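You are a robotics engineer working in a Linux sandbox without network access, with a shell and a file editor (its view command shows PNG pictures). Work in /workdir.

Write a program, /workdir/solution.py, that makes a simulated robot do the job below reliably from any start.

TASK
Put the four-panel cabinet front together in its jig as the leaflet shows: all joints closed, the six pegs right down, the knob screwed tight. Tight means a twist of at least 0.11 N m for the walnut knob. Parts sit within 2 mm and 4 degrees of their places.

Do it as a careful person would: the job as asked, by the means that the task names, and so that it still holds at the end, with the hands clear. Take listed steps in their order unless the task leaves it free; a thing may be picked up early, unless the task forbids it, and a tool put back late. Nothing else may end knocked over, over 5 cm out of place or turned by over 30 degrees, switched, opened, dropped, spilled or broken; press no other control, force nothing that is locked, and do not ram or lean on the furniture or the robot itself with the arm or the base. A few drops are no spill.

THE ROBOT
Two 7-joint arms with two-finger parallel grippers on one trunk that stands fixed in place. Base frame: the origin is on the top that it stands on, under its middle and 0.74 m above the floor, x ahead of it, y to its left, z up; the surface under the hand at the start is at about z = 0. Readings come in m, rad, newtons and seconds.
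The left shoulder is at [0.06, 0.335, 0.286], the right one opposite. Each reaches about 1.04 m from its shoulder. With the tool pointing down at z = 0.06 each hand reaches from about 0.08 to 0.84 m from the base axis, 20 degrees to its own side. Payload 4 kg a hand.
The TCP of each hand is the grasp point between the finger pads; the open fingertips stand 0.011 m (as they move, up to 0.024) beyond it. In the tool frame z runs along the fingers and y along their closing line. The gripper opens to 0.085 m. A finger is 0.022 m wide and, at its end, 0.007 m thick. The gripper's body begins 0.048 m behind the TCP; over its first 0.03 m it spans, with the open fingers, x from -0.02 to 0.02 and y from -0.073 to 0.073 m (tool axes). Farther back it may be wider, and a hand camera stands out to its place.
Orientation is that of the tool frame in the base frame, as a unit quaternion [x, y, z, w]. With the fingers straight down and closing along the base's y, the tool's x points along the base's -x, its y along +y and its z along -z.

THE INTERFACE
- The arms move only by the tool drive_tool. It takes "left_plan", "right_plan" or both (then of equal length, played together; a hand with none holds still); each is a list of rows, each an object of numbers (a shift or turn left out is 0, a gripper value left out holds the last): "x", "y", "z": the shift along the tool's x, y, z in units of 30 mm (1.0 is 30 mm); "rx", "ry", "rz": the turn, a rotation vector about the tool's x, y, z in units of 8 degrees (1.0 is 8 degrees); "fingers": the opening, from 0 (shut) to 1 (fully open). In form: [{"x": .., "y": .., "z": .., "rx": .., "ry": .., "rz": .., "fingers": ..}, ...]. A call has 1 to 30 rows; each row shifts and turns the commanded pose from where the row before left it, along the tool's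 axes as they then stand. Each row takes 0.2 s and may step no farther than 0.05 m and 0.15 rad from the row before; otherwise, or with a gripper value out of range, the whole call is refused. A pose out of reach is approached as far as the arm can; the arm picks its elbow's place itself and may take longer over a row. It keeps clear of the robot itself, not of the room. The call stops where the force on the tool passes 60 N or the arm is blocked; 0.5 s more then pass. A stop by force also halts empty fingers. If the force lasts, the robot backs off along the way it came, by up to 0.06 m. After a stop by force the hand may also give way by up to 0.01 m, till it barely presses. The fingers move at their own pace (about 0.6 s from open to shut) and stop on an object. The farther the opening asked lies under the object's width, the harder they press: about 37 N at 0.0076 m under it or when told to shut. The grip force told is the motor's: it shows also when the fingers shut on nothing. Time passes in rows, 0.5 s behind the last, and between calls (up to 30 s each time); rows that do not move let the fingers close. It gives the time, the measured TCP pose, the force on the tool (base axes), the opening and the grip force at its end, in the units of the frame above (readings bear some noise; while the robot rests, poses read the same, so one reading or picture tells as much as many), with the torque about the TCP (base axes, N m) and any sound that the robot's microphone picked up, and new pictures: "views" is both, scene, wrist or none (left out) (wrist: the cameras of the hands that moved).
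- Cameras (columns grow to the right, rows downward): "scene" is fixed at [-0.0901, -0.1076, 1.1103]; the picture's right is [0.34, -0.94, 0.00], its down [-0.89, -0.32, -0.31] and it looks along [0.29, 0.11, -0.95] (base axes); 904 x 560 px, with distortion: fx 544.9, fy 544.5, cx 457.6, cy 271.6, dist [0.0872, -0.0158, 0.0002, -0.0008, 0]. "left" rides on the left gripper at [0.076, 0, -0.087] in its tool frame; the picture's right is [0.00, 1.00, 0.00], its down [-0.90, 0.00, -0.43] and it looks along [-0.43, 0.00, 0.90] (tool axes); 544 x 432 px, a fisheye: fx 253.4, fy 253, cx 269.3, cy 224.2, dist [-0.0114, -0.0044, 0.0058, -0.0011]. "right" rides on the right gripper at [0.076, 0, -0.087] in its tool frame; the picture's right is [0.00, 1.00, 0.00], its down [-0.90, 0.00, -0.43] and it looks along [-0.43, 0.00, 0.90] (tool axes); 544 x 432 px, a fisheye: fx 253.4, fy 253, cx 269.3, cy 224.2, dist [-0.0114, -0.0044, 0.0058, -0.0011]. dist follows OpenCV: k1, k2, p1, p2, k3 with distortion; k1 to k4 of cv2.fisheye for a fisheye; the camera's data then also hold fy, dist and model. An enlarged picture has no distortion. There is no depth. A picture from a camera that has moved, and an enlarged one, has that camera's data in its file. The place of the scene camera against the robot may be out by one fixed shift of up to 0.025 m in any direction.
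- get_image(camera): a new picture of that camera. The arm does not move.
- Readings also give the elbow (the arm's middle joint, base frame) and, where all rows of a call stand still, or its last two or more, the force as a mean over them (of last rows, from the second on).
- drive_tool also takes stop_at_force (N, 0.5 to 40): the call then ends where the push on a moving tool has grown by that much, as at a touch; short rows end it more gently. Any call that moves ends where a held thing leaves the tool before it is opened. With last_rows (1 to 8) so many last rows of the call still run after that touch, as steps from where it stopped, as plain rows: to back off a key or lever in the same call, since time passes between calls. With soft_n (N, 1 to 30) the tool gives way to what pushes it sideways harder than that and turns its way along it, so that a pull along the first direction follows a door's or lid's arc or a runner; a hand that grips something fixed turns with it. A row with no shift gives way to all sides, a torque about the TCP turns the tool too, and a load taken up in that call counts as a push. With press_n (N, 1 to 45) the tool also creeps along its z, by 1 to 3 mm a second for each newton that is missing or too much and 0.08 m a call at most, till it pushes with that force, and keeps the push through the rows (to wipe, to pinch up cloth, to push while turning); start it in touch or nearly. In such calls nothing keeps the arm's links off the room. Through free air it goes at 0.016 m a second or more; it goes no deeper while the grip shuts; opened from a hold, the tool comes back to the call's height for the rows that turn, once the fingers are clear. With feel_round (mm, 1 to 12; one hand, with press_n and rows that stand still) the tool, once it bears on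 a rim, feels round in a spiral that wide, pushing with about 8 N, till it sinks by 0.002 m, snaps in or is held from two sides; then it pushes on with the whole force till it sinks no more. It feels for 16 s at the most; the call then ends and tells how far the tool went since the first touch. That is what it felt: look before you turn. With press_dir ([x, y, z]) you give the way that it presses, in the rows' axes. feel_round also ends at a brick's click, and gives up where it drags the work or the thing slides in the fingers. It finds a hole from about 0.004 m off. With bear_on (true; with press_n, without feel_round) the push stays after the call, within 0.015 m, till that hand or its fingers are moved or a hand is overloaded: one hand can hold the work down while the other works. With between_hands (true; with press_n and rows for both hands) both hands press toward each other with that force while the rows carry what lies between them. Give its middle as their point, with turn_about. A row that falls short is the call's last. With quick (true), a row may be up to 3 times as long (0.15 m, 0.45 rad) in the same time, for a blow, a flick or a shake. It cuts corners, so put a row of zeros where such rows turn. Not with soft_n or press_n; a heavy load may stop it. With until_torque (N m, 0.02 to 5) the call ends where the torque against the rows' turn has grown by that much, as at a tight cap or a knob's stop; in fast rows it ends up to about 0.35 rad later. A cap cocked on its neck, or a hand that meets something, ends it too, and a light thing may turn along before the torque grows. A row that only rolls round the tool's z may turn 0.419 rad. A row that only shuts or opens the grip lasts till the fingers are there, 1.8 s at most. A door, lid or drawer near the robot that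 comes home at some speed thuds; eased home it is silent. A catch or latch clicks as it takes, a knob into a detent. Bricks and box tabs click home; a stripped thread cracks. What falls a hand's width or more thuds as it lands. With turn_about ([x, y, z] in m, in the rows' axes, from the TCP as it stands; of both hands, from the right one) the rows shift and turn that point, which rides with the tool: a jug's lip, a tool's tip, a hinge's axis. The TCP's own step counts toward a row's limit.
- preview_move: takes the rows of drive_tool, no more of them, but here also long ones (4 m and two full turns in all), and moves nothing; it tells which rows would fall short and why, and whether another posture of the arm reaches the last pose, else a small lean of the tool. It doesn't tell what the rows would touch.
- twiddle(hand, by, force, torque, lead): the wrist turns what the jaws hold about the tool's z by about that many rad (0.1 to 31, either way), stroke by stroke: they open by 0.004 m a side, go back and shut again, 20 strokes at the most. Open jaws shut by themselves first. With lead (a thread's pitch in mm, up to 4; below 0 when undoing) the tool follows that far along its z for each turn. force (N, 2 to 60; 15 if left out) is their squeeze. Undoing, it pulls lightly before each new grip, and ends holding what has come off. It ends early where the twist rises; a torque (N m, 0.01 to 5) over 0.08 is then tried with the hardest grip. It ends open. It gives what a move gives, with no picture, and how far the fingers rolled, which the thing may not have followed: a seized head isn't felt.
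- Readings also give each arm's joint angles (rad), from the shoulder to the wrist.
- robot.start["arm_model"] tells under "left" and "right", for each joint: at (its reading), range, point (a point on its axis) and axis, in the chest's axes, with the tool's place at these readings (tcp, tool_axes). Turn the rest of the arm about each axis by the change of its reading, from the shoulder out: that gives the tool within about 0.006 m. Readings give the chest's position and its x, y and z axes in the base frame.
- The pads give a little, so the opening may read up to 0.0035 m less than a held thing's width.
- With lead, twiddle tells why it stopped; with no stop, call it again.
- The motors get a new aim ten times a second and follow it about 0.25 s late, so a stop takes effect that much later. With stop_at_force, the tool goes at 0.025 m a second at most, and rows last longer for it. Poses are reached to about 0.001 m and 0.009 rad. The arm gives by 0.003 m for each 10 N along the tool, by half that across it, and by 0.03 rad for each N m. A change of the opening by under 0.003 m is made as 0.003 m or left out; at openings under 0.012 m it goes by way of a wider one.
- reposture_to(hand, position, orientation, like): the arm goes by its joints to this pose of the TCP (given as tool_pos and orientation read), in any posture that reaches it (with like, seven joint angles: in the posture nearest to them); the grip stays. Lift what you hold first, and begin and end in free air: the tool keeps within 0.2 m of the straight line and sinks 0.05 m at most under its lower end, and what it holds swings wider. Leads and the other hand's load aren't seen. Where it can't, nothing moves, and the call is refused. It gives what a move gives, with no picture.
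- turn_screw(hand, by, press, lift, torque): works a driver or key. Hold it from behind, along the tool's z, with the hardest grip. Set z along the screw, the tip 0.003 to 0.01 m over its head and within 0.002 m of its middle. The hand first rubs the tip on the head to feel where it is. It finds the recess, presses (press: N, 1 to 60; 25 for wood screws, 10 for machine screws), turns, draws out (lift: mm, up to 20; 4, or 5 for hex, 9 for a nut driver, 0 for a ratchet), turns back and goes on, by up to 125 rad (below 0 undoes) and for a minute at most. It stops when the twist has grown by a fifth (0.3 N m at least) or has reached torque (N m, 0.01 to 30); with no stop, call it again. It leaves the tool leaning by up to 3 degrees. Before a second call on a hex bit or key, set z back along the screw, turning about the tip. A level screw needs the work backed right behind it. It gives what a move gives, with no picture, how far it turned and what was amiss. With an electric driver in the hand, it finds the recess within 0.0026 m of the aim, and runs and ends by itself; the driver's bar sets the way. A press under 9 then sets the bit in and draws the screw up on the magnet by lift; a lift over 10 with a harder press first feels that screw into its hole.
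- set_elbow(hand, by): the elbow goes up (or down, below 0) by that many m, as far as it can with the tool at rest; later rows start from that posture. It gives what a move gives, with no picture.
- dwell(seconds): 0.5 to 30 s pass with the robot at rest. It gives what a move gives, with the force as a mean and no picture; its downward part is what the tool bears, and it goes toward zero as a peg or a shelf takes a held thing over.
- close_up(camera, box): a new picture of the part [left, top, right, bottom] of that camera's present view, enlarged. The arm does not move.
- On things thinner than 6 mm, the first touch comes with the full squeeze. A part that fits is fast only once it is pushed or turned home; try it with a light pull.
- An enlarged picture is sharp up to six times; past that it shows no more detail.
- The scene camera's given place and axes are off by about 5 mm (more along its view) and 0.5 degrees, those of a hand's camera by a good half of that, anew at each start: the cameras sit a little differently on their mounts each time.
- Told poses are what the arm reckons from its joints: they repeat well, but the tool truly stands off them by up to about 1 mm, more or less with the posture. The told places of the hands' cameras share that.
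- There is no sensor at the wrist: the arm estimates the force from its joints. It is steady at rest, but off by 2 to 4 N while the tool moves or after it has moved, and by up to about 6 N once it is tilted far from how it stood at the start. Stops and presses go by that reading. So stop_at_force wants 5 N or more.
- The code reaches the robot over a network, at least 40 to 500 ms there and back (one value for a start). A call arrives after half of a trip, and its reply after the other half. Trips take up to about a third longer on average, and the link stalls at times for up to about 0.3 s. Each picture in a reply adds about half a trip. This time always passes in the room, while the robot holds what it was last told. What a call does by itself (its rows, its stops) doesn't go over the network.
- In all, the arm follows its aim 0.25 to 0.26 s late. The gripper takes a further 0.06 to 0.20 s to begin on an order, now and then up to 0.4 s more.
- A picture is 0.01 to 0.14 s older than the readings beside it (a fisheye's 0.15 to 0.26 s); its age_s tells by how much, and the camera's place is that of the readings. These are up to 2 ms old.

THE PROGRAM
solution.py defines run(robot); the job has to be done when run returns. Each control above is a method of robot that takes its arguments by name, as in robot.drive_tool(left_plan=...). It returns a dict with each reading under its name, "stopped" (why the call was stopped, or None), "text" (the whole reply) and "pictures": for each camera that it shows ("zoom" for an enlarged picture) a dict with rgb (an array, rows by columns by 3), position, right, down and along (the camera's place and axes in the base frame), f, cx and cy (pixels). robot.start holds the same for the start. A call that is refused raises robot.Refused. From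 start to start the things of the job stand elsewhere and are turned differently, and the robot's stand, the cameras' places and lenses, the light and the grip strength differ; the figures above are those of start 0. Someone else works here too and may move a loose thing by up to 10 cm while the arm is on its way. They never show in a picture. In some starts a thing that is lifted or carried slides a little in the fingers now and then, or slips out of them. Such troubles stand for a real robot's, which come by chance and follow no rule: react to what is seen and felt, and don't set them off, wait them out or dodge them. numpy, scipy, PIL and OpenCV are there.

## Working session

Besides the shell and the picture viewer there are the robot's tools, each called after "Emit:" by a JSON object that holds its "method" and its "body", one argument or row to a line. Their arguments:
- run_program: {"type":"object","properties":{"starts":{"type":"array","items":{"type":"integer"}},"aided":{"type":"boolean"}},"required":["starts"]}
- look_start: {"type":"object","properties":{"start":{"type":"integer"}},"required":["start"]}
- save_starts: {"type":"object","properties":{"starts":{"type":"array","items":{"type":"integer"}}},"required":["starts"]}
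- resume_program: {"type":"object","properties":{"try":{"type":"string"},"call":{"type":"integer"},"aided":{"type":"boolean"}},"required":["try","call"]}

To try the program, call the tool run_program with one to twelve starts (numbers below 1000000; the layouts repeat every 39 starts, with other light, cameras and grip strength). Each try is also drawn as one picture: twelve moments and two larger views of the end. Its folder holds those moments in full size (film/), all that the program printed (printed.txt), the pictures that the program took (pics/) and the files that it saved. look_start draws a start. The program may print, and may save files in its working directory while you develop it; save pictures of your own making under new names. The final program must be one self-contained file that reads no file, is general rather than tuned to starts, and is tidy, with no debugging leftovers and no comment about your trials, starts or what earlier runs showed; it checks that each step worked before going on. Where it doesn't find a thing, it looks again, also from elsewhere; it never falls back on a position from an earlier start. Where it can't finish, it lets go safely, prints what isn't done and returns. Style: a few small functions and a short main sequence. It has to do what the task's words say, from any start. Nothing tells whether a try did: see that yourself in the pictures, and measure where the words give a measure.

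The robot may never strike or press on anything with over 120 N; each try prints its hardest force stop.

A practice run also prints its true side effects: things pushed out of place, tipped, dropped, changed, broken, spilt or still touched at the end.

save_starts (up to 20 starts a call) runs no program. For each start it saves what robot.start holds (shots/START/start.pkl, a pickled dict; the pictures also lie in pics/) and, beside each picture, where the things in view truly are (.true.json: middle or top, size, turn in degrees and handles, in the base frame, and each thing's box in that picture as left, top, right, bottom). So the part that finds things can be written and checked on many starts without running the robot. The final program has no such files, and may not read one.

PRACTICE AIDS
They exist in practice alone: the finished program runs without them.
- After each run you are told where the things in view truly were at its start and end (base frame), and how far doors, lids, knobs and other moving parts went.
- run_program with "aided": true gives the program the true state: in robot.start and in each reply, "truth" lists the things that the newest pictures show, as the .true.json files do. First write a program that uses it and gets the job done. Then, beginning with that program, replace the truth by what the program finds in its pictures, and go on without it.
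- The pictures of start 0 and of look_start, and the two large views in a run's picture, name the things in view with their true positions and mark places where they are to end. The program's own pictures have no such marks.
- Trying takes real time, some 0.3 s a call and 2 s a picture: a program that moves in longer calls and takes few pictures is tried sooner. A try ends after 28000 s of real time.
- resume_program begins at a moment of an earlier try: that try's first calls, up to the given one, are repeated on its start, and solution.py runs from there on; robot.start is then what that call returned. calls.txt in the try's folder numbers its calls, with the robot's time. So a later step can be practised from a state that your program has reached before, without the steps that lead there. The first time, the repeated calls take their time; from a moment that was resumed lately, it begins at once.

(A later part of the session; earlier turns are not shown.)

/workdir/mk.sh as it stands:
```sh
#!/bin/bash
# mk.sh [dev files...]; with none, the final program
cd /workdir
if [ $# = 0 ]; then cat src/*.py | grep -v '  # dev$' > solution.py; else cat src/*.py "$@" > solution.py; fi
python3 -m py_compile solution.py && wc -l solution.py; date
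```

```bash
cd /workdir && ./mk.sh && sed -n 1,480p solution.py
```

```text
1804 solution.py
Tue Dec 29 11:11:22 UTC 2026
"""Puts the four-panel cabinet front together in its jig.

Lengths are in millimetres, turns of poses in degrees, joint angles in radians, poses are 4 x 4 matrices.
A part's frame lies on its underside, with x along it and y towards its grooved side.
The jig's frame lies on the bench amid its four screws, with x towards the fence.
"""
import contextlib
import functools
import itertools
from dataclasses import dataclass, field

import cv2
import numpy as np
from numpy.linalg import inv, norm
from scipy.optimize import least_squares
from scipy.spatial.transform import Rotation


class Trouble(Exception):
    """A step could not be done, or did not come out right."""


class NoWay(Trouble):
    """An arm has no clear way to a pose that it could work in."""


class Lost(Trouble):
    """A part is not where it was thought to be."""

    def __init__(self, part, sign):
        super().__init__(f'the {part.name or part.kind} {sign}')
        self.part = part


# ---------------------------------------------------------------- geometry

def pose(x=0., y=0., z=0., yaw=0., tilt=0.):
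    """A frame at x, y, z, turned about the vertical and then tilted about its own y axis."""
    a, b = np.radians([yaw, tilt])
    ca, sa, cb, sb = np.cos(a), np.sin(a), np.cos(b), np.sin(b)
    return np.array([[ca * cb, -sa, ca * sb, x], [sa * cb, ca, sa * sb, y], [-sb, 0, cb, z], [0, 0, 0, 1]])


def rigid(shift, turn):
    """A pose from a shift and a rotation vector."""
    frame = pose(*shift)
    frame[:3, :3] = cv2.Rodrigues(np.array(turn, float))[0]
    return frame


def between(a, b):
    """The shift and the rotation vector that lead from pose a to pose b, in a's axes."""
    return (b[:3, 3] - a[:3, 3]) @ a[:3, :3], cv2.Rodrigues(a[:3, :3].T @ b[:3, :3])[0].ravel()


def carry(frame, points):
    """Points given in a frame, as seen from outside it."""
    return np.asarray(points, float) @ frame[:3, :3].T + frame[:3, 3]


def yaw_of(frame):
    return np.degrees(np.arctan2(-frame[0, 1], frame[1, 1]))


def wrapped(angle, period=360.):
    return (angle + period / 2) % period - period / 2


def straight(start, *stations, step=40.):
    """Poses, one for each row of a move, along straight lines from start through the stations."""
    poses = []
    for a, b in zip((start,) + stations, stations):
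        shift, turn = between(a, b)
        count = int(max(norm(shift) / step, norm(turn) / 0.13)) + 1
        poses += [a @ rigid(shift * i / count, turn * i / count) for i in range(1, count + 1)]
    return poses


def box(frame, x, y, z):
    """A box as (middle frame, half sizes), from its spans in a frame."""
    spans = np.array([x, y, z], float)
    return frame @ pose(*spans.mean(1)), np.ptp(spans, axis=1) / 2


def box_gaps(balls, boxes):
    """The gap between each ball (x, y, z, radius) and the box nearest to it."""
    frames, halves = (np.array(column) for column in zip(*boxes))
    local = np.abs((balls[None, :, :3] - frames[:, None, :3, 3]) @ frames[:, :3, :3])
    return norm(np.maximum(local - halves[:, None], 0), axis=2).min(0) - balls[:, 3]


def ball_gap(a, b):
    """The least gap between two sets of balls."""
    a, b = a[..., :, None, :], b[..., None, :, :]
    return (norm(a[..., :3] - b[..., :3], axis=-1) - a[..., 3] - b[..., 3]).min()


# ---------------------------------------------------------------- one arm

def finger_reach(opening):
    """How far the fingertips stand beyond the TCP; the fingers swing on links of 57 mm."""
    return np.sqrt(57 ** 2 - ((opening - 13) / 2) ** 2) - 33


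def hand_balls(opening):
    """Balls that cover fingers, gripper, cameras and wrist, in the tool frame."""
    tip, y = finger_reach(opening), opening / 2
    finger = [(x * (11 - r), y + r, tip - back, r) for x in (-1, 0, 1) for back, r in ((4, 4), (12, 5.5), (20, 6))]
    finger += [(0, y + 7, tip - 36, 12), (0, y + 10, tip - 52, 17), (0, 30 + y / 2, -63, 23)]
    palm = [(0, 0, -72, 28), (78, 0, -105, 28), (52, -25, -168, 32), (52, 25, -168, 32)]
    wrist = [(0, 0, -back, 43) for back in (110, 160, 210, 260)]
    return np.array(finger + [(x, -y, z, r) for x, y, z, r in finger] + palm + wrist, float)


def row_between(a, b):
    """The row of drive_tool that leads from pose a to pose b."""
    shift, turn = between(a, b)
    return dict(zip(('x', 'y', 'z', 'rx', 'ry', 'rz'), np.r_[shift / 30, np.degrees(turn) / 8].tolist()))


class Arm:
    """One arm's kinematics, its commanded pose and its latest readings."""

    MARGINS = np.array([.15, .15, .15, .115, .15, .13, .15])
    LINK_BALLS = [(1, 0, 60), (1, 80, 52), (2, 170, 48), (2, 260, 48), (2, 340, 50), (3, 420, 60),
                  (3, 500, 48), (4, 580, 44), (4, 660, 44), (5, 735, 52)]

    def __init__(self, robot, name):
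        self.robot, self.name, self.side = robot, name, 1 if name == 'left' else -1
        model = robot.start['arm_model'][name]
        chest = pose(*np.multiply(robot.start['chest position'], 1000))
        chest[:3, :3] = np.transpose(robot.start['chest axes'])
        tool = pose(*np.multiply(model['tcp'], 1000))
        tool[:3, :3] = Rotation.from_matrix(np.transpose(model['tool_axes'])).as_matrix()
        self.set_axes(model['axis'] @ chest[:3, :3].T, carry(chest, np.multiply(model['point'], 1000)))
        upright = self.frames(-np.array(model['at']))
        self.set_axes(*self.moved_axes(upright))
        self.tool_upright = upright[-1] @ chest @ tool
        self.limits = np.array(model['range']) + self.MARGINS[:, None] * [1, -1]
        self.shoulder = np.r_[self.points[0, :2], self.points[1, 2]]
        self.column = np.array([(*self.shoulder[:2], z, 48) for z in np.arange(0, 260, 30)])
        self.read(robot.start)
        self.aim, self.load, self.mount = self.measured, [], MOUNT
        self.jig, self.tint, self.mishaps, self.trail = None, 0., [], []

    def set_axes(self, axes, points):
        self.axes, self.points = axes / norm(axes, axis=1, keepdims=True), points
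        self.twists = np.zeros((7, 4, 4))
        self.twists[:, :3, :3] = np.cross(np.eye(3), self.axes[:, None])
        self.twists[:, :3, 3] = np.cross(points, self.axes)

    def moved_axes(self, frames):
        turns = frames[:, :3, :3]
        return (turns @ self.axes[..., None])[..., 0], (turns @ self.points[..., None])[..., 0] + frames[:, :3, 3]

    def frames(self, joints):
        """How far each link has moved from where it is when the arm stands upright."""
        q = joints[:, None, None]
        steps = np.eye(4) + np.sin(q) * self.twists + (1 - np.cos(q)) * (self.twists @ self.twists)
        return np.array(list(itertools.accumulate(steps, np.matmul)))

    def tool(self, joints):
        return self.frames(joints)[-1] @ self.tool_upright

    def balls(self, joints, opening=85., load=()):
        """Balls round the links, then round the hand and a load."""
        frames = self.frames(joints)
        links = [(*carry(frames[i], self.shoulder + [0, 0, up]), r) for i, up, r in self.LINK_BALLS]
        hand = np.vstack([hand_balls(opening), *load])
        return np.vstack([links, np.c_[carry(frames[-1] @ self.tool_upright, hand[:, :3]), hand[:, 3]]])

    def solve(self, joints, target):
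        """The posture that the least joint motion leads to at the target, or None."""
        for _ in range(8):
            frames = self.frames(joints)
            tool = frames[-1] @ self.tool_upright
            shift, turn = between(tool, target)
            if norm(shift) < .5 and norm(turn) < .003:
                inside = np.all((self.limits[:, 0] < joints) & (joints < self.limits[:, 1]))
                return joints if inside else None
            axes, points = self.moved_axes(frames)
            jacobian = np.c_[np.cross(axes, tool[:3, 3] - points) / 1000, axes]
            error = np.r_[tool[:3, :3] @ shift / 1000, tool[:3, :3] @ turn]
            joints = joints + jacobian @ np.linalg.solve(jacobian.T @ jacobian + 1e-5 * np.eye(6), error)
        return None

    def follow(self, joints, poses):
        """The postures that drive_tool goes through along the poses, or None if it cannot."""
        path = [joints]
        for target in poses:
            path.append(self.solve(path[-1], target))
            if path[-1] is None or np.abs(path[-1] - path[-2]).max() > .45:
                return None
        return path

    def postures(self, target):
        """Postures that reach the target, the one with the highest elbow first."""
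        upper, fore, hand = np.diff([*self.points[[1, 3, 5], 2], self.tool_upright[2, 3]])
        line = carry(target, [0, 0, -hand]) - self.shoulder
        bend = (line @ line - upper ** 2 - fore ** 2) / (2 * upper * fore)
        if not np.cos(self.limits[3, 1]) < bend < .97:
            return
        bend, sense = np.arccos(bend), np.sign(self.axes[:, 2])
        for swivel in (0, .5, -.5, 1., -1.):
            x, y, z = carry(pose(z=upper, yaw=np.degrees(swivel), tilt=np.degrees(bend)), (0, 0, fore))
            out = np.sqrt(max(line[:2] @ line[:2] - y * y, 1))
            joints = np.array([np.arctan2(line[1], line[0]) - np.arctan2(y, out),
                               np.arctan2(out, line[2]) - np.arctan2(x, z), swivel, bend, 0, 0, 0])
            joints[[0, 2]] *= sense[[0, 2]]
            rest = self.frames(joints)[3, :3, :3].T @ target[:3, :3] @ self.tool_upright[:3, :3].T
            roll = wrapped(np.arctan2(rest[1, 2], rest[0, 2]), np.pi)
            rest = pose(yaw=-np.degrees(roll))[:3, :3] @ rest
            pitch, spin = np.arctan2(rest[0, 2], rest[2, 2]), np.arctan2(rest[1, 0], rest[1, 1])
            joints[4:] = roll * sense[4], pitch, spin * sense[6]
            joints = self.solve(joints, target)
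            if joints is not None:
                yield joints

    def read(self, reply):
        self.reply = reply
        self.joints = np.array(reply[self.name + '_joint angles'])
        self.opening = 1000 * reply[self.name + '_width']
        self.force = np.array(reply[self.name + '_force'])
        self.measured = pose(*np.multiply(reply[self.name + '_tool_pos'], 1000))
        self.measured[:3, :3] = Rotation.from_quat(reply[self.name + '_orientation']).as_matrix()

    def order(self, control, **arguments):
        """Gives the robot an order and takes in its readings. True if nothing stopped the arm."""
        try:
            self.read(getattr(self.robot, control)(**arguments))
        except self.robot.Refused as refusal:
            self.read(self.robot.dwell(seconds=.5))
            self.aim = self.measured
            raise Trouble(f'the {self.name} arm refused an order: {refusal}')
        if self.reply['stopped']:
            self.aim = self.measured
        return not self.reply['stopped']

    def drive(self, poses, *openings, **options):
        """Plays the poses as rows, the first of them with the openings. True if nothing stopped the arm."""
        rows = [row_between(a, b) for a, b in zip([self.aim] + poses, poses)]
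        for row, opening in zip(rows, openings):
            row['fingers'] = float(np.clip(opening / 85, 0, 1))
        for first in range(0, len(rows), 30):
            if not self.order('drive_tool', **{self.name + '_plan': rows[first:first + 30]}, **options):
                return False
        # Rows are steps, so errors of the aim add up; where the hand ends in free air, its reading corrects them.
        shift, turn = between(poses[-1], self.measured)
        share = 0 if options else 1 if norm(shift) > 1.5 or norm(turn) > .012 else .4
        self.aim = poses[-1] @ rigid(share * shift, share * turn)
        return True

    def set_fingers(self, opening):
        self.order('drive_tool', **{self.name + '_plan': [{'fingers': float(opening / 85)}]})

    def feel(self, *stations, force=12, step=5.):
        """Goes slowly through the stations; False if something pushed back harder than the force before the end."""
        return self.drive(straight(self.aim, *stations, step=step), stop_at_force=force)

    def reposture(self, joints, splits=2):
        """Goes by the joints into a posture, in halves if the robot finds no way at one go."""
        target = self.tool(joints)
        try:
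            arrived = self.order('reposture_to', hand=self.name, like=joints.tolist(),
                                 position=(target[:3, 3] / 1000).tolist(),
                                 orientation=Rotation.from_matrix(target[:3, :3]).as_quat().tolist())
        except Trouble:
            if not splits:
                raise
            return self.reposture((self.joints + joints) / 2, splits - 1) and self.reposture(joints, splits - 1)
        self.aim = self.measured
        return arrived


# ---------------------------------------------------------------- the things and the room

BOARD, PEG_FOOT = 12., 14.
SHAPES = {
    'stile': [((-138, 138), (-16, 16), (0, 20))],
    'rail': [((-53, 53), (-16, 16), (0, 20)), ((-73, 73), (-9, 9), (6, 14))],
    'muntin': [((-40.8, 40.8), (-11, 11), (0, 20)), ((-46.5, 46.5), (-5, 5), (6, 14))],
    'panel': [((-46.3, 46.3), (-26.25, 26.25), (6.3, 14)), ((-30.5, 30.5), (-11, 11), (0, 19))],
    'knob': [((-14, 14), (-14, 14), (0, 29.5))],
    'fallen knob': [((0, 14), (-14, 14), (0, 28)), ((-15, 0), (-8.5, 8.5), (0, 22))],
    'peg': [((-4, 4), (-4, 4), (0, 42))],
    'fallen peg': [((-21, 21), (-4, 4), (0, 6))],
    'rack': [((-104.5, 104.5), (-20, 20), (0, 24))],
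    'jig': [((-86.5, 147), (-157.5, 157.5), (0, BOARD)), ((126, 147), (-157.5, 157.5), (0, 29)),
            ((101, 126), (138.5, 157.5), (0, 22)), ((101, 126), (-157.5, -138.5), (0, 22)),
            ((6, 47.5), (130.4, 162), (0, 22)), ((6, 47.5), (-162, -130.4), (0, 22))],
}
SHAPES.update({'fallen ' + kind: [(x, np.subtract(z, 10), np.add(y, SHAPES[kind][0][1][1])) for x, y, z in SHAPES[kind]]
               for kind in ('stile', 'rail', 'muntin')})
HOLES = {'stile': [(-114, 5, 20), (0, 5, 20), (114, 5, 20)], 'rail': [(-64, 0, 14), (64, 0, 14)]}
ROUND, PEGS = ('knob', 'peg'), ('peg', 'fallen peg')
TILTS = (0, 12, -12, 25, -25, 40, -40, 52, -52)
STUD = (-57, -3, 20)
MEETINGS = {90: (250, 0, 115), 180: (250, 0, 145)}
SCREWS = np.array([(x, y, 12.7) for x in (-76.4, 76.4) for y in (-146.8, 146.8)])
DOWN = pose(tilt=180)
OVERHEAD = [box(pose(), (-2000, 2000), (-2000, 2000), (0, 56))]


@dataclass(eq=False)
class Part:
    kind: str
    frame: np.ndarray = None
    name: str = ''
    seat: object = None  # the seat in whose lane it was set down
    fitted: bool = False
    doubts: int = 0  # how often it was missed since it was last in the fingers

    def boxes(self):
        stud = [box(self.frame @ pose(*STUD), (-3, 3), (-3, 3), (0, 8))] if self.name == 'knob stile' else []
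        return [box(self.frame, *spans) for spans in SHAPES[self.kind]] + stud

    def extent(self):
        """Half its length, half its width and its height."""
        return np.max(SHAPES[self.kind], (0, 2))

    def corners(self):
        spans = zip(np.min(SHAPES[self.kind], (0, 2)), self.extent())
        return carry(self.frame, list(itertools.product(*spans)))


@dataclass
class Bench:
    """All that is known of the workplace."""
    robot: object
    arms: list
    jig: Part = None
    leaflet: np.ndarray = None
    parts: list = field(default_factory=list)

    def other(self, arm):
        return self.arms[arm is self.arms[0]]

    def named(self, name):
        return next(part for part in self.parts if name in (part.name, part.kind))

    def loose(self, *names):
        return [part for part in self.parts if not part.fitted and (part.name in names or part.kind in names)]

    def open_holes(self):
        """The mouths of the fitted stiles' holes in which no peg is fitted yet."""
        stiles = sorted((part for part in self.parts if part.fitted and part.kind == 'stile'), key=lambda s: s.name)
        pegs = [part.frame[:2, 3] for part in self.parts if part.fitted and part.kind == 'peg']
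        return [hole for stile in stiles[::-1] for hole in carry(stile.frame, HOLES['stile'])
                if all(norm(peg - hole[:2]) > 50 for peg in pegs)]

    def room(self):
        """Boxes for the bench top, the trunk, the walls and the leaflet's stand."""
        jig, far = self.jig.frame, 2000
        return [box(pose(), (-far, far), (-far, far), (-far, -1)), box(pose(), (-110, 46), (-46, 46), (0, 135)),
                box(pose(tilt=-15), (-200, 30), (-60, 60), (150, 1000)), box(jig, (-far, far), (-far, -598), (0, far)),
                box(jig, (425, far), (-far, far), (0, far)), box(self.leaflet, (-8, 335), (-214, 214), (-300, 0))]

    def things(self, but=None, without=()):
        """Boxes for the jig and the parts, but for one part and without those of some kinds."""
        parts = [part for part in [self.jig] + self.parts if part is not but and part.kind not in without]
        return [b for part in parts if part.frame is not None for b in part.boxes()]


# ---------------------------------------------------------------- moving through free air

def rest_pose(bench, arm):
    """High up at the arm's own side, out of the other arm's way."""
    y = 560 if arm.side > 0 else min(bench.jig.frame[1, 3] - 420, -320)
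    return pose(380, y, 400, 180 + np.degrees(np.arctan2(y - arm.shoulder[1], 320)), 25) @ DOWN


def parked(bench, arm):
    return norm(between(arm.aim, rest_pose(bench, arm))[0]) < 30


def making_way(bench, arm):
    """Balls round an arm as it stands while the other one works, larger ones if its posture there is still open."""
    if parked(bench, arm):
        return arm.balls(arm.joints)
    return arm.balls(next(arm.postures(rest_pose(bench, arm)))) + [0, 0, 0, 40]


def clearances(bench, arm, path, opening, boxes, neighbour, load=()):
    """The room to spare along a path: to the boxes, the other arm, the arm itself and the arms' columns."""
    balls = np.array([arm.balls(joints, opening, load) for joints in path])
    flat, hand = balls.reshape(-1, 4), balls[:, len(arm.LINK_BALLS):]
    guarded = hand + [0, 0, 0, 18] * (hand[..., 3:] > 10)
    return np.array([np.min(box_gaps(flat, bench.room() + boxes) - flat[:, 3] / 4), ball_gap(flat, neighbour) - 20,
                     ball_gap(hand, balls[:, :4]) - 8, ball_gap(flat, bench.other(arm).column) - 8,
                     ball_gap(guarded, np.vstack([arm.column for arm in bench.arms])) - 8])


def joint_line(a, b):
    return list(np.linspace(a, b, int(np.abs(b - a).max() / .04) + 2))


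def thinned(start, poses):
    """As few of the poses as rows of allowed length need, but every fourth at least, lest a joint lag behind."""
    kept, latest = [start], 0
    for number, (this, ahead) in enumerate(zip(poses, poses[1:]), 1):
        shift, turn = between(kept[-1], ahead)
        if norm(shift) > 48 or norm(turn) > .145 or number == latest + 4:
            kept, latest = kept + [this], number
    return kept[1:] + poses[-1:]


def ways(arm, start, goal):
    """Ways between two postures as (postures to go through, slack): the most direct first, the way it came last."""
    yield [start, goal], 0
    yield [start, *(next(arm.postures(pose(z=90) @ arm.tool(q)), q) for q in (start, goal)), goal], 0
    for swing in np.random.default_rng(0).normal(size=(60, 7)) * np.linspace(.15, .6, 60)[:, None]:
        yield [start, np.clip((start + goal) / 2 + swing - [0, .2, 0, .1, 0, 0, 0], *arm.limits.T), goal], 0
    for count in range(0, len(arm.trail), 4):
        yield [start, *arm.trail[:count + 4], goal], 4


def workable(bench, arm, joints, work, opening, boxes, neighbour):
    """Whether the arm, from this posture, can go straight through the poses of the work."""
    path = arm.follow(joints, straight(arm.tool(joints), *work, step=15))
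    return (path is not None and clearances(bench, arm, path[:1], 85, OVERHEAD, neighbour).min() > 0
            and clearances(bench, arm, path, opening, boxes, neighbour).min() > 0)


def reachable(bench, arm, target, work=(), opening=85., boxes=OVERHEAD):
    neighbour = making_way(bench, bench.other(arm))
    return any(workable(bench, arm, joints, work, opening, boxes, neighbour) for joints in arm.postures(target))


def move(bench, arm, target, work=(), opening=85., boxes=OVERHEAD):
    """Takes the hand to the target, into a posture from which the work can follow with that opening among the boxes."""
    other = bench.other(arm)
    neighbour, laden = (other.balls(other.joints, other.opening, load) for load in ((), other.load))
    width = arm.opening if arm.load else 85
    at_start = clearances(bench, arm, [arm.joints], width, OVERHEAD, laden, arm.load)
    least = np.clip(at_start - 2, [-4, -15, -8, -8, -15], 0)

    def clear(path, slack):
        return np.all(clearances(bench, arm, path, width, OVERHEAD, laden, arm.load) > least - slack)

    def ready(joints):
        return workable(bench, arm, joints, work, opening, boxes, neighbour)

    if np.abs(arm.aim - target).max() < 4 and norm(between(arm.aim, target)[1]) < .03 and ready(arm.joints):
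        return
    for goal in filter(ready, arm.postures(target)):
        for way, slack in ways(arm, arm.joints, goal):
            line = [joints for a, b in zip(way, way[1:]) for joints in joint_line(a, b)[1:]]
            if not clear(line[::-2], slack):
                continue
            poses = thinned(arm.aim, [arm.tool(joints) for joints in line] + [target])
            path, fingers = arm.follow(arm.joints, poses), [] if arm.load else [85]
            if path and abs(path[-1][2] - goal[2]) < 1 and clear(path[1:], slack) and ready(path[-1]):
                arrived, way = arm.drive(poses, *fingers), path
            else:
                arrived = all(arm.reposture(joints) for joints in way[1:]) and arm.drive([target], *fingers)
            arm.trail = (way[-2::-1] + arm.trail)[:48]
            if not arrived:
                raise Trouble(f'the {arm.name} arm was stopped on its way: {arm.reply["stopped"]}')
            return
    raise NoWay(f'the {arm.name} arm has no clear way')


def park(bench, arm):
    if not parked(bench, arm):
        move(bench, arm, rest_pose(bench, arm))


def travel(bench, arm, target, *demands):
    """Like move, with the other arm making way first."""
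    park(bench, bench.other(arm))
    move(bench, arm, target, *demands)


def awkwardness(bench, arm, tool):
    """How ill a pose suits an arm: far off, with a twisted wrist, after a change of arms, or failed before."""
    out = tool[:2, 3] - arm.shoulder[:2]
    twist = wrapped(yaw_of(tool) - 180 - np.degrees(np.arctan2(out[1], out[0])))
    failures = sum(np.all(np.abs(tool - failed) < [.1, .1, .1, 10]) for failed in arm.mishaps)
    return max(norm(out) - 450, 0) / 120 + (twist / 130) ** 2 + .7 * parked(bench, arm) + 100 * failures
```

```bash
cd /workdir && grep -n "# dev" src/*.py; python3 -m pyflakes solution.py 2>&1 | head
```

```text
src/e_measure.py:106:    print('BAND', bright[32:38].mean() - bright[19:27].mean())  # dev
src/e_measure.py:142:    print('PATCHES', reach, [(areas[n], points[labels == n + 1].mean(0)[:2].round()) for n in np.argsort(-areas)[:7]])  # dev
src/e_measure.py:149:    print('RECT', middle, length, width, yaw)  # dev
src/f_recover.py:14:    print('ONTOP', score, frame[:2, 3], yaw_of(frame))  # dev
src/f_recover.py:45:    print('KNOBFOOT', len(foot), np.median(bright[out < 1.5]) - np.median(bright[out < 7]))  # dev
src/f_recover.py:67:        print('FACE', np.abs(ends[:, 3:] - ends[:, :-3]).max())  # dev
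src/f_recover.py:71:        print('FACE', np.median(bright, axis=1) - np.percentile(bright, 5, axis=1))  # dev
src/f_recover.py:176:        print('SET RIGHT', part.kind)  # dev
src/g_assemble.py:74:        print('WIGGLE at', reached())  # dev
src/g_assemble.py:96:    print('SLID', seat.name, (inv(arm.jig) @ reached)[:3, 3])  # dev
src/g_assemble.py:115:    print('PUSH', seat.name, 'reached', round(reached - seat.home, 2))  # dev
src/g_assemble.py:131:    print('REAR', seat.name, round(scores.max(), 1), round(carry(inv(arm.jig), frames[np.argmax(scores), :3, 3])[0] - seat.home, 2), len(edges))  # dev
src/g_assemble.py:177:    print('FRONT', x)  # dev
src/h_fasten.py:21:        print('FOUND', found - place, clearness)  # dev
src/h_fasten.py:32:    print('LOWERED', hold.arm.measured[2, 3] - down[2, 3])  # dev
src/h_fasten.py:41:    look(bench, arm, around(part.corners(), 25))  # dev
src/h_fasten.py:45:    print('TOP', part.kind, height)  # dev
src/h_fasten.py:97:        print('KNOB height', (arm.measured - knob.frame @ hold.grip)[2, 3], stop)  # dev
src/h_fasten.py:98:        look(bench, arm, around(stud, 25))  # dev
python3.13: No module named pyflakes
```

```bash
cd /workdir && sed -n 480,980p solution.py
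```

```text
# ---------------------------------------------------------------- pictures

MOUNT = pose(76.2, 0, -87, tilt=-25.47) @ pose(yaw=90)


def grid(frame, x, y, z, step):
    """Points of a flat patch in a frame; rows run along its x and columns along its y."""
    xs, ys = (np.arange(low, high + step / 2, step) for low, high in (x, y))
    return carry(frame, np.stack(np.broadcast_arrays(xs[:, None], ys, float(z)), axis=-1))


def square(frame, reach, step, z=0.):
    """A grid that reaches equally far to all sides."""
    return grid(frame, (-reach, reach), (-reach, reach), z, step)


def around(points, margin):
    """The corners of a level square round each of the points."""
    return np.reshape(points, (-1, 1, 3)) + square(pose(), margin, 2 * margin).reshape(-1, 3)


def project(lens, points):
    """The pixels of points given in the camera's frame."""
    off_axis = np.maximum(norm(points[..., :2], axis=-1, keepdims=True), 1e-9)
    angle = np.arctan2(off_axis, points[..., 2:])
    if lens.get('model') == 'fisheye':
        radius = angle * np.polyval([*lens['dist'][::-1], 1], angle ** 2)
    else:
        radius = np.tan(np.minimum(angle, 1.5))
    return points[..., :2] / off_axis * radius * [lens['f'], lens.get('fy', lens['f'])] + [lens['cx'], lens['cy']]


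def crossed(eye, points, boxes):
    """Which of the sight lines from the eye to the points pass through one of the boxes."""
    hit = np.zeros(points.shape[:-1], bool)
    for frame, half in boxes:
        start = carry(inv(frame), eye)
        rays = carry(inv(frame), points) - start + 1e-9
        near, far = (-half * np.sign(rays) - start) / rays, (half * np.sign(rays) - start) / rays
        hit |= np.maximum(near.max(-1), 0) < np.minimum(far.min(-1), 1)
    return hit


def in_sight(tool, points, opening, blockers):
    """Which points the camera of a hand at this pose sees, past its own fingers and the blocking balls."""
    rays = carry(inv(tool), points) - MOUNT[:3, 3]
    ranges = norm(rays, axis=-1, keepdims=True)
    _, down, along = np.moveaxis(rays / ranges @ MOUNT[:3, :3], -1, 0)
    seen = (along > .48) & (down > -.73)
    tip = finger_reach(opening) + 3
    for x, last, inner in (14, tip, 3), (-12, tip, 3), (20, -10, 22), (20, -31, 50):
        share = (x - MOUNT[0, 3]) / np.minimum(rays[..., 0], -1e-6)
        y, z = np.abs(rays[..., 1] * share) - opening / 2, MOUNT[2, 3] + rays[..., 2] * share
        seen &= ~((share < 1) & (z < last) & (y > -inner) & (y < 26 - z / 2))
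    middles = carry(inv(tool), blockers[:, :3]) - MOUNT[:3, 3]
    along = rays / ranges @ middles.T
    near = np.sum(middles ** 2, axis=1) - along ** 2 < (blockers[:, 3] + 4) ** 2
    return seen & ~np.any(near & (along > 0) & (along < ranges), axis=-1)


class View:
    """A hand camera's picture with the pose that it was taken from."""

    def __init__(self, bench, arm, picture):
        other = bench.other(arm)
        balls = np.vstack([arm.column, arm.balls(arm.joints)[:6], other.column, other.balls(other.joints)])
        self.arm, self.picture, self.opening, self.blockers = arm, picture, arm.opening, balls[balls[:, 3] > 10]
        self.tool, self.camera = arm.measured, arm.measured @ arm.mount

    def pixels(self, points):
        return project(self.picture, carry(inv(self.camera), points))

    def rgb(self, points):
        """Red, green and blue at a two-dimensional array of points."""
        image, pixels = self.picture['rgb'].astype(np.float32), self.pixels(points).astype(np.float32)
        return np.moveaxis(cv2.remap(image, pixels, None, cv2.INTER_LINEAR) if points.size else points, -1, 0)

    def colours(self, points):
        """Brightness, warmth and greenness, on a logarithmic scale so that shade leaves the last two alone."""
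        red, green, blue = np.log(self.rgb(points) + 6)
        return np.array([(red + green + blue) / 3, red - blue, green - (red + blue) / 2])

    def sees(self, points):
        pixels = self.pixels(points)
        inside = np.all((pixels > 1) & (pixels < np.array(self.picture['rgb'].shape[1::-1]) - 2), axis=-1)
        return inside & in_sight(self.tool, points, self.opening, self.blockers)


def look(bench, arm, points=None, margin=16.):
    """A new picture: enlarged to the points and a margin round them, or without either the whole view."""
    if points is None or margin is None:
        return View(bench, arm, bench.robot.get_image(camera=arm.name)['pictures'][arm.name])
    lens = bench.robot.start['pictures'][arm.name]
    pixels = project(lens, carry(inv(arm.measured @ arm.mount), around(points, margin))).reshape(-1, 2)
    size = np.array(lens['rgb'].shape[1::-1])
    low = np.clip(pixels.min(0), 0, size - 40).astype(int)
    high = np.clip(pixels.max(0), low + 40, size).astype(int)
    reply = bench.robot.close_up(camera=arm.name, box=[*low.tolist(), *high.tolist()])
    return View(bench, arm, reply['pictures']['zoom'])


def camera_at(eye, yaw, tilt=0.):
    """The tool pose that puts the hand's camera at the place eye."""
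    return pose(*eye, yaw, tilt) @ DOWN @ pose(*-MOUNT[:3, 3])


def look_at(bench, points, eyes, margin=16.):
    """A picture of the points from the first of the places eyes that a camera can get to and see them from, or None."""
    blockers = np.vstack([arm.column for arm in bench.arms])
    for eye in eyes:
        open_view = ~crossed(np.array(eye), points + [0, 0, 25], bench.room()[1:])
        choices = [(arm, camera_at(eye, yaw)) for arm in bench.arms for yaw in range(0, 360, 30)]
        for arm, tool in sorted(choices, key=lambda choice: awkwardness(bench, *choice)):
            if np.mean(open_view & in_sight(tool, points, 85, blockers)) > .8 and reachable(bench, arm, tool):
                with contextlib.suppress(NoWay):
                    travel(bench, arm, tool)
                    return look(bench, arm, points, margin)
    return None


# ---------------------------------------------------------------- finding things on the bench

MAP_X, MAP_Y, MAP_STEP = (-30, 750), (-840, 750), 3.
MATERIAL = {'jig': 'dark', 'rack': 'dark', 'stile': 'pine', 'rail': 'pine', 'muntin': 'pine',
            'panel': 'walnut', 'knob': 'walnut'}
DRAWINGS = [(46, -129, 30, 42), (50, 22, 26, 40), (42, 135, 30, 34), *((130, y, 20, 34) for y in (148, 46, -54, -153))]


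def soft(value, width):
    return np.clip(value / width, -1, 1)


def material_maps(bench, views, height=17.):
    """For each material a map of the bench: 1 where it lies, -1 where it does not, 0 where nothing was seen."""
    points, total, weights = grid(pose(), MAP_X, MAP_Y, height, MAP_STEP), 0, 1e-30
    for view in views:
        eye, seen = view.camera[:3, 3], view.sees(points)
        if bench.jig:
            seen &= ~crossed(eye, points, bench.room()[1:]) & (carry(inv(bench.jig.frame), points)[..., 1] < 595)
        colours, ranges, glare = view.colours(points), norm(points - eye, axis=-1), view.rgb(points).max(0) > 243
        usable = colours[:, seen & ~glare]
        top = np.median(usable[:, usable[0] > np.percentile(usable[0], 70) - .4], axis=1)
        weight = seen * np.where(glare, .03, 1) * (eye[2] / ranges) ** 6 / ranges ** 2
        total, weights, view.arm.tint = total + weight * (colours - top[:, None, None]), weights + weight, top[1]
    bright, warm, green = (cv2.GaussianBlur(layer, (0, 0), .6) for layer in total / weights)
    wood = soft(warm - .11 + np.clip(bright + .05, 0, .2) / 5, .04)  # bright light bleaches it
    walnut = soft(-green - .015 - (bright + .1) / 30, .015)
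    maps = {'pine': np.minimum(wood, -walnut), 'walnut': np.minimum(wood, walnut),
            'dark': soft(2 * np.maximum(warm - .1, 0) - np.minimum(warm, 0) - bright - 1, .2)}
    return {name: (layer * (weights > 1e-20)).astype(np.float32) for name, layer in maps.items()}


def footprint(kind, points, margin=0.):
    """Which points, given in a part's frame, lie in its outline from above."""
    x, y = points[..., 0], points[..., 1]
    if kind == 'knob':
        return np.hypot(x, y) < 14 + margin
    return np.any([(x > a - margin) & (x < b + margin) & (y > c - margin) & (y < d + margin)
                   for (a, b), (c, d), _ in SHAPES[kind]], axis=0)


def covered(part, margin=0.):
    return footprint(part.kind, grid(inv(part.frame), MAP_X, MAP_Y, 0, MAP_STEP), margin)


def best_match(layer, kind):
    """The place on a map that looks most like the outline of this kind of thing, and how much (1 at best)."""
    reach = MAP_STEP * ((np.hypot(*np.abs(SHAPES[kind]).max((0, 2))[:2]) + 12) // MAP_STEP)
    best = -1, None
    yaws = {'knob': [0], 'jig': range(-12, 13, 2), 'stile': range(0, 180, 2), 'rack': range(0, 180, 2)}
    for yaw in yaws.get(kind, range(0, 180, 4)):
        points = square(pose(yaw=-yaw), reach, MAP_STEP)
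        inner, outer = footprint(kind, points), footprint(kind, points, 11) & ~footprint(kind, points, 2)
        kernel = (inner / inner.sum() - outer / outer.sum()) / 2
        _, score, _, (column, row) = cv2.minMaxLoc(cv2.filter2D(layer, -1, kernel, borderType=cv2.BORDER_CONSTANT))
        if score > best[0]:
            best = score, pose(MAP_X[0] + row * MAP_STEP, MAP_Y[0] + column * MAP_STEP, 0, yaw)
    return best


def find_jig(bench, views):
    """Finds the jig roughly in the hands' first pictures, or else from farther back."""
    for arm in bench.arms + [None]:
        score, frame = best_match(material_maps(bench, views)['dark'], 'jig')
        if score > .5:
            return Part('jig', frame)
        if arm:
            arm.drive(straight(arm.aim, pose(-60, 0, 50) @ arm.aim))
            views.append(look(bench, arm))
    raise Trouble('the jig is not to be seen')


def find_leaflet(bench, views):
    """The plane of the leaflet that leans behind the jig, found by the warm colours of its drawings."""
    marks = grid(pose(), (0, 170), (-280, 280), 0, 7).reshape(-1, 3)
    drawn = np.any([np.all(np.abs(marks[:, :2] - (x, y)) < halves, axis=1) for x, y, *halves in DRAWINGS], axis=0)
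    best = np.array([226., 0, 0])
    for steps in ([0], range(-200, 201, 10), [0]), (range(-24, 25, 8), (-8, 0, 8), range(-9, 10, 3)):
        guesses = best + list(itertools.product(*steps))
        frames = [bench.jig.frame @ pose(x, y, 7, yaw, -60) for x, y, yaw in guesses]
        points, scores = np.array([carry(frame, marks) for frame in frames]), 0
        for view in views:
            warm = view.colours(points)[1]
            scores = scores + np.clip(warm - np.median(warm) - .06, 0, .15) * view.sees(points) @ (drawn - .5)
        best = guesses[np.argmax(scores)]
    return frames[np.argmax(scores)]


def ground(bench, part, place):
    """The height of what the part would lie on at this place: the bench, the jig or another part."""
    doubt = 1 if part.kind in PEGS else 5
    return max([0] + [frame[2, 3] + half[2] for frame, half in bench.things(part, PEGS)
                      if np.all(np.abs(carry(inv(frame), place))[:2] < half[:2] + doubt)])


def find_parts(bench, views, wanted, least=.55):
    """Seeks the wanted parts, then others that are plainly gone from their places. False if a wanted one is missing."""
    maps = material_maps(bench, views)
    others = [part for part in bench.parts if part.kind in MATERIAL and part not in wanted]
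    sought = wanted + [part for part in others
                       if not part.fitted and maps[MATERIAL[part.kind]][covered(part)].mean() < -.2]
    maps['dark'][covered(bench.jig, 5)] = -1
    for part in [part for part in others if part not in sought] + sought:
        if part in sought:
            score, frame = best_match(maps[MATERIAL[part.kind]], part.kind)
            if score > (least if part in wanted else .75):
                part.frame, part.name = pose(z=ground(bench, part, frame[:3, 3])) @ frame, ''
            elif part in wanted:
                return False
        for material in MATERIAL[part.kind], 'dark':
            maps[material][covered(part, 5)] = -.5 if part.fitted else -1
    return True


def looks(bench, arm, stations, points=None):
    """Pictures with the hand's camera at or over each of the stations (x, y, z, yaw) that it can get to."""
    for x, y, z, yaw in stations:
        tool = next((t for t in (camera_at((x, y, z + up), yaw) for up in (0, 60)) if reachable(bench, arm, t)), None)
        if tool is not None:
            travel(bench, arm, tool)
            yield look(bench, arm, points)


def survey(bench, arm, shift=0.):
    """Pictures of the arm's half of the bench."""
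    y = bench.jig.frame[1, 3]
    stations = [(x + shift, y + arm.side * (out - shift), 370, 180) for x, out in ((600, 360), (350, 360), (290, 60))]
    return list(looks(bench, arm, stations))


def screw_sightings(view, jig, reach=20):
    """The jig's screws that a picture shows, each as (number, its line of sight in the camera's frame)."""
    radii = norm(square(pose(), 6, .25), axis=-1)
    ring = cv2.GaussianBlur(((radii > 1.6) & (radii < 3.6)).astype(np.float32), (0, 0), 2)
    for number, screw in enumerate(SCREWS):
        points = square(jig @ pose(*screw), reach + 6, .25)
        scores = cv2.matchTemplate(view.rgb(points).mean(0), ring, cv2.TM_CCOEFF_NORMED)
        _, score, _, (column, row) = cv2.minMaxLoc(scores)
        patch = points[row:row + 49:24, column:column + 49:24]
        if score > .6 and view.sees(patch).all():
            yield number, carry(inv(view.camera), patch[1, 1])


def calibrate(bench, arm):
    """Finds how the hand's camera truly sits, and where the jig is, from the jig's screws seen from several sides."""
    jig, sightings = bench.jig.frame, []
    stations = [(10, -20, 290, 270), (30, -30, 220, 225), (90, -130, 300, 180), (0, 0, 200, 180),
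                (90, 130, 300, 180), (30, 30, 220, 135), (10, 20, 290, 90)]
    stations = [(*carry(jig, (x, y * arm.side, z)), yaw * arm.side) for x, y, z, yaw in stations]
    for view in looks(bench, arm, stations, carry(jig, SCREWS * [1.1, 1.05, 1])):
        sightings += [(view.tool, *sighting) for sighting in screw_sightings(view, jig)]
    if len(sightings) < 12:
        raise Trouble("the jig's screws are not to be seen")

    def misses(guess):
        mount, screws = arm.mount @ rigid(guess[:3], guess[3:6] / 100), carry(jig @ pose(*guess[6:]), SCREWS)
        seen = [(carry(inv(tool @ mount), screws[number]), line) for tool, number, line in sightings]
        off_line = [(point - line * point[2] / line[2])[:2] for point, line in seen]
        return np.r_[np.ravel(off_line), guess[:3] / 5, guess[3:6] * 2, guess[8] * 3]

    found = least_squares(misses, np.zeros(10), loss='soft_l1', f_scale=.3).x
    arm.mount = arm.mount @ rigid(found[:3], found[3:6] / 100)
    arm.jig = bench.jig.frame = jig @ pose(*found[6:])


# ---------------------------------------------------------------- measuring a part from close by

def circle(x, y, z, radius, sense):
    """Edge points round a circle, as rows of (x, y, z, normal x, normal y)."""
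    angles = np.linspace(0, 2 * np.pi, 24, endpoint=False)
    return [(x + radius * c, y + radius * s, z, sense * c, sense * s) for c, s in zip(np.cos(angles), np.sin(angles))]


def rim(x, y, z):
    """Edge points round a peg hole, with a last column that marks it as dark."""
    return np.array([(*edge, 1) for edge in circle(x, y, z, 4.5, -1)])


def outline(kind):
    """Edge points round a part's top faces, their normals pointing off the wood."""
    if kind in ROUND:
        return np.array(circle(0, 0, 25, 13.9, 1) if kind == 'knob' else circle(0, 0, 40, 4, 1))
    edges = []
    for (_, length), (_, width), (_, top) in SHAPES[kind]:
        for sign in (-1, 1):
            edges += [(x, sign * width, top, 0, sign) for x in np.linspace(2 - length, length - 2, 36)]
            edges += [(sign * length, y, top, sign, 0) for y in np.linspace(1.5 - width, width - 1.5, 14)]
    return np.array(edges)


def visible_edges(bench, view, part):
    """The edge points that stand free in the picture, with a last column: 1 if something dark lies behind them."""
    eye, edges = view.camera[:3, 3], outline(part.kind)
    beside = carry(part.frame, edges[:, :3] + np.c_[1.5 * edges[:, 3:], np.zeros(len(edges))])
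    behind = eye + (beside - eye) * eye[2] / (eye[2] - beside[:, 2:])
    board, *blocks = bench.jig.boxes()
    parts = part.boxes() + bench.things(part, ('jig', 'rack', *PEGS))
    if part.kind in ROUND:
        free = np.sum((carry(inv(part.frame), eye) - edges[:, :3])[:, :2] * edges[:, 3:], axis=1) < 5
    else:
        free = ~crossed(eye, behind, parts + blocks)
    dark = crossed(eye, behind, [board]) & (part.kind not in ROUND)
    edges = np.c_[edges, dark][free]
    if part.name or part.kind == 'rail':
        holes = np.reshape([rim(*hole) for hole in HOLES.get(part.kind, [])], (-1, 6))
        edges = np.vstack([edges, holes[~crossed(eye, carry(part.frame, holes[:, :3] + [0, 0, .5]), parts)]])
    points = carry(part.frame, edges[:, :3])
    glare = view.rgb(around(points, 2)).min((0, 2)) > 228
    return edges[view.sees(around(points, 3)).all(1) & ~crossed(eye, points, bench.room()[1:]) & ~glare]


def contrasts(view, frames, edges, gap, warmth=0.):
    """For each frame and edge point, how much more like wood the picture is just inside the edge than just outside."""
    steps = np.c_[gap * edges[:, 3:5], np.zeros(len(edges))]
    sides = []
    for points in (edges[:, :3] - steps, edges[:, :3] + steps):
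        red, _, blue = view.rgb(points @ frames[:, :3, :3].transpose(0, 2, 1) + frames[:, None, :3, 3])
        sides.append(np.where(edges[:, 5], red / 3, np.clip(red - blue * np.exp(view.arm.tint + warmth), -5, 35)))
    return sides[0] - sides[1]


def measure(bench, view, part, reach=12.):
    """Moves the part's frame to where the picture shows its edges. False, and no change, if they are not there."""
    before, warmth = part.frame, .3 * (part.kind in PEGS)
    for step, count in ((reach / 6, 6), (.7, 3), (.2, 4)):
        edges = visible_edges(bench, view, part)
        if len(edges) < 8:
            part.frame = before
            return False
        middle = edges[:, :2].mean(0)
        turns = np.arange(-3, 4) * np.degrees(step / np.ptp(edges[:, 0]) * 2) if np.ptp(edges[:, 0]) > 30 else [0]
        moves = np.array(list(itertools.product(*[np.arange(-count, count + 1) * step] * 2, turns)))
        frames = part.frame @ np.array([pose(*middle + (x, y), 0, yaw) for x, y, yaw in moves]) @ pose(*-middle)
        scores = contrasts(view, frames, edges, max(step, .5), warmth).mean(1) - norm(moves, axis=1) / step * .01
        part.frame = frames[np.argmax(scores)]
    clear = contrasts(view, part.frame[None], edges, 1.2, warmth)[0] > 6
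    groups = np.abs(edges[:, 3]) > .7, np.abs(edges[:, 4]) > .7
    hollow = part.kind == 'peg' and view.colours(square(part.frame, 2, 1, 41))[1].mean() < view.arm.tint + .4
    if clear.mean() > .55 and all(clear[group].mean() > .55 for group in groups if group.sum() > 5) and not hollow:
        return True
    part.frame = before
    return False


def find_hole(view, place, reach=4.):
    """Where the picture shows a peg hole near the place, and how clearly (about 1 if it is there)."""
    offsets = square(pose(), reach, .15).reshape(-1, 3)
    scores = contrasts(view, np.array([pose(*place + offset) for offset in offsets]), rim(0, 0, 0), .6).mean(1)
    return place + offsets[np.argmax(scores)], scores.max() / 45


def find_stud(view, place):
    """Where the picture shows the brass stud's foot near the place, and how clearly (about 1 if it is there)."""
    points = square(pose(*place), 8, .25, 4)
    warm = cv2.GaussianBlur(view.colours(points)[1], (0, 0), 2)
    warm -= np.median(warm)
    return points[warm >= warm.max() / 2].mean(0) - [0, 0, 4], warm.max()


def look_down_on(bench, part, margin=16.):
    """A picture of the part from above, or None."""
    eyes = [(x, y, z) for z in (260, 340) for y in (0, 80, -80) for x in (0, 60, -60)]
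    return look_at(bench, part.corners(), carry(part.frame, eyes), margin)


def shows_groove(view, face):
    """Whether a dark band runs along a face 20 mm wide, given as a frame on its edge."""
    bright = np.median(view.colours(grid(face, (-38, 38), (0, 20), 0, .5))[0], axis=0)
    return bright[32:38].mean() - bright[19:27].mean() > .2


def stile_marks(bench, stile):
    """Turns the stile's frame so that y points to its holes' side, and tells how much its top shows of a brass stud."""
    view = look_down_on(bench, stile)
    if view is None or not measure(bench, view, stile):
        raise Lost(stile, 'is not where it was seen')
    sides = [stile.frame, stile.frame @ pose(yaw=180)]
    stile.frame = min(sides, key=lambda frame: sum(view.colours(square(frame @ pose(*hole), 2, .5))[0].mean()
                                                   for hole in HOLES['stile']))
    return find_stud(view, carry(stile.frame, STUD))[1]


def is_grooved(bench, rail, side):
    """Whether a dark band runs along that side face of a rail, or None if no camera can see it."""
    eyes = [(x, side * y, z) for y, z in ((170, 190), (210, 260), (130, 220)) for x in (0, 90, -90, 170, -170)]
    view = look_at(bench, rail.corners(), carry(rail.frame, eyes))
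    if view is None or not measure(bench, view, rail):
        return None
    return shows_groove(view, rail.frame @ rigid((0, 16 * side, 0), (np.pi / 2, 0, 0)))


def orange_patches(bench, peg, place, reach, margin):
    """The larger orange patches round a place, other pegs and the stud aside, as (points, where they are seen from)."""
    peg.kind, peg.frame = 'peg', pose(*place[:2], ground(bench, peg, place))
    view, points = look_down_on(bench, peg, margin), square(peg.frame, reach, 1., 4)
    if view is None:
        return []
    known = [part.frame @ pose(*STUD) if part.name == 'knob stile' else part.frame
             for part in bench.parts if part is not peg and (part.kind == 'peg' or part.name == 'knob stile')]
    eye, hiding = view.camera[:3, 3], bench.room()[1:] + [box(frame, (-8, 8), (-8, 8), (0, 46)) for frame in known]
    orange = cv2.GaussianBlur(view.colours(points)[1], (0, 0), 1.2) > view.arm.tint + .48
    _, labels = cv2.connectedComponents((orange & view.sees(points) & ~crossed(eye, points, hiding)).astype(np.uint8))
    areas = np.bincount(labels.ravel())[1:]
    return [(points[labels == number + 1], eye) for number in np.argsort(-areas)[:7] if areas[number] >= 10]


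def is_peg(bench, peg, patch, eye):
    """Whether an orange patch, seen from close by, has the size of a peg; if so the peg stands or lies there."""
    middle, (length, width), yaw = cv2.minAreaRect(patch[:, :2].astype(np.float32))
    if len(patch) < 28 or min(length, width) > 14 or max(length, width) > 60:
        return False
    lies = max(length, width) > 33
    middle += (eye[:2] - middle) * (0 if lies else 17) / (eye[2] - patch[0, 2])
    frame = pose(*middle, 0, yaw + 90 * (width > length))
    halves = [[ground(bench, peg, carry(frame, (x * end * lies, 0, 0))) for x in (0, 9, 18)] for end in (1, -1)]
    peg.kind, peg.frame, peg.doubts = PEGS[lies], pose(z=min(map(max, halves))) @ frame, 2
    return True


def stands_in(bench, peg, hole):
    """Looks whether the peg has fallen straight into that hole."""
    peg.kind, peg.frame = 'peg', pose(*hole[:2], PEG_FOOT)
    view = look_down_on(bench, peg)
    return view and measure(bench, view, peg, 3)


def find_stray_peg(bench, peg):
    """Looks into the holes near the peg's last place, then from there outwards at all that is orange."""
    last, tiles = peg.frame[:3, 3], grid(bench.jig.frame, (-130, 130), (-520, 520), 0, 260).reshape(-1, 3)
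    if any(stands_in(bench, peg, hole) for hole in bench.open_holes() if norm(hole[:2] - last[:2]) < 50):
        peg.name = 'set peg'
        return
    for place in [last, *sorted(tiles, key=lambda tile: norm(tile - last))]:
        for rough, _ in orange_patches(bench, peg, place, 150, None):
            if any(is_peg(bench, peg, *sighting) for sighting in orange_patches(bench, peg, rough.mean(0), 45, 45)):
                return
    peg.frame = pose(*last)
    raise Lost(peg, 'is not to be found')


def find_pegs(bench):
    """Looks which of the rack's sockets hold a peg, and seeks the loose pegs that are not there."""
    rack = bench.named('rack')
    view = look_down_on(bench, rack, None)
    if view:
        find_parts(bench, [view], [rack])
        view = look(bench, view.arm, carry(rack.frame, [(-100, 0, 50), (100, 0, 50)]))
    sockets = [Part('peg', rack.frame @ pose(x, 0, 8)) for x in np.arange(-87.5, 88, 35)]
    standing = [peg.frame for peg in sockets if view is None or measure(bench, view, peg)]
    for peg in sorted(bench.loose(*PEGS), key=lambda peg: norm(peg.frame[:3, 3] - rack.frame[:3, 3])):
        peg.name = ''
        if standing and peg.doubts != 2:
            peg.kind, peg.frame = 'peg', standing.pop()
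        else:
            find_stray_peg(bench, peg)


def identify(bench):
    """Tells the stiles apart, and the rails, and which of their sides are grooved, in as few looks as it takes."""
    stiles = [part for part in bench.parts if part.kind == 'stile' and not part.name]
    for stile, _ in sorted(((stile, stile_marks(bench, stile)) for stile in stiles), key=lambda pair: pair[1]):
        stile.name = 'knob stile' if any(part.name == 'plain stile' for part in bench.parts) else 'plain stile'
    rails = [part for part in bench.parts if part.kind == 'rail']
    sides = {'middle rail': [(1, -1)], 'end rail': [(1,)], '': [(1, -1), (1,), (-1,)]}
    cases = [case for case in itertools.product(*(sides[rail.name] for rail in rails)) if sum(map(len, case)) == 4]
    unseen = []
    for (number, rail), side in itertools.product(enumerate(rails), (1, -1)):
        if len({side in case[number] for case in cases}) > 1:
            grooved = is_grooved(bench, rail, side)
            cases = [case for case in cases if grooved in (None, side in case[number])]
            unseen += [rail] * (grooved is None)
    if len(cases) > 1:
        raise Lost(unseen[0], 'does not show its grooves')
    for rail, grooved in zip(rails, cases[0]):
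        rail.name = 'end rail' if len(grooved) == 1 else 'middle rail'
        rail.frame = rail.frame @ pose(yaw=180 * (grooved[0] < 0))


# ---------------------------------------------------------------- taking and setting down
```

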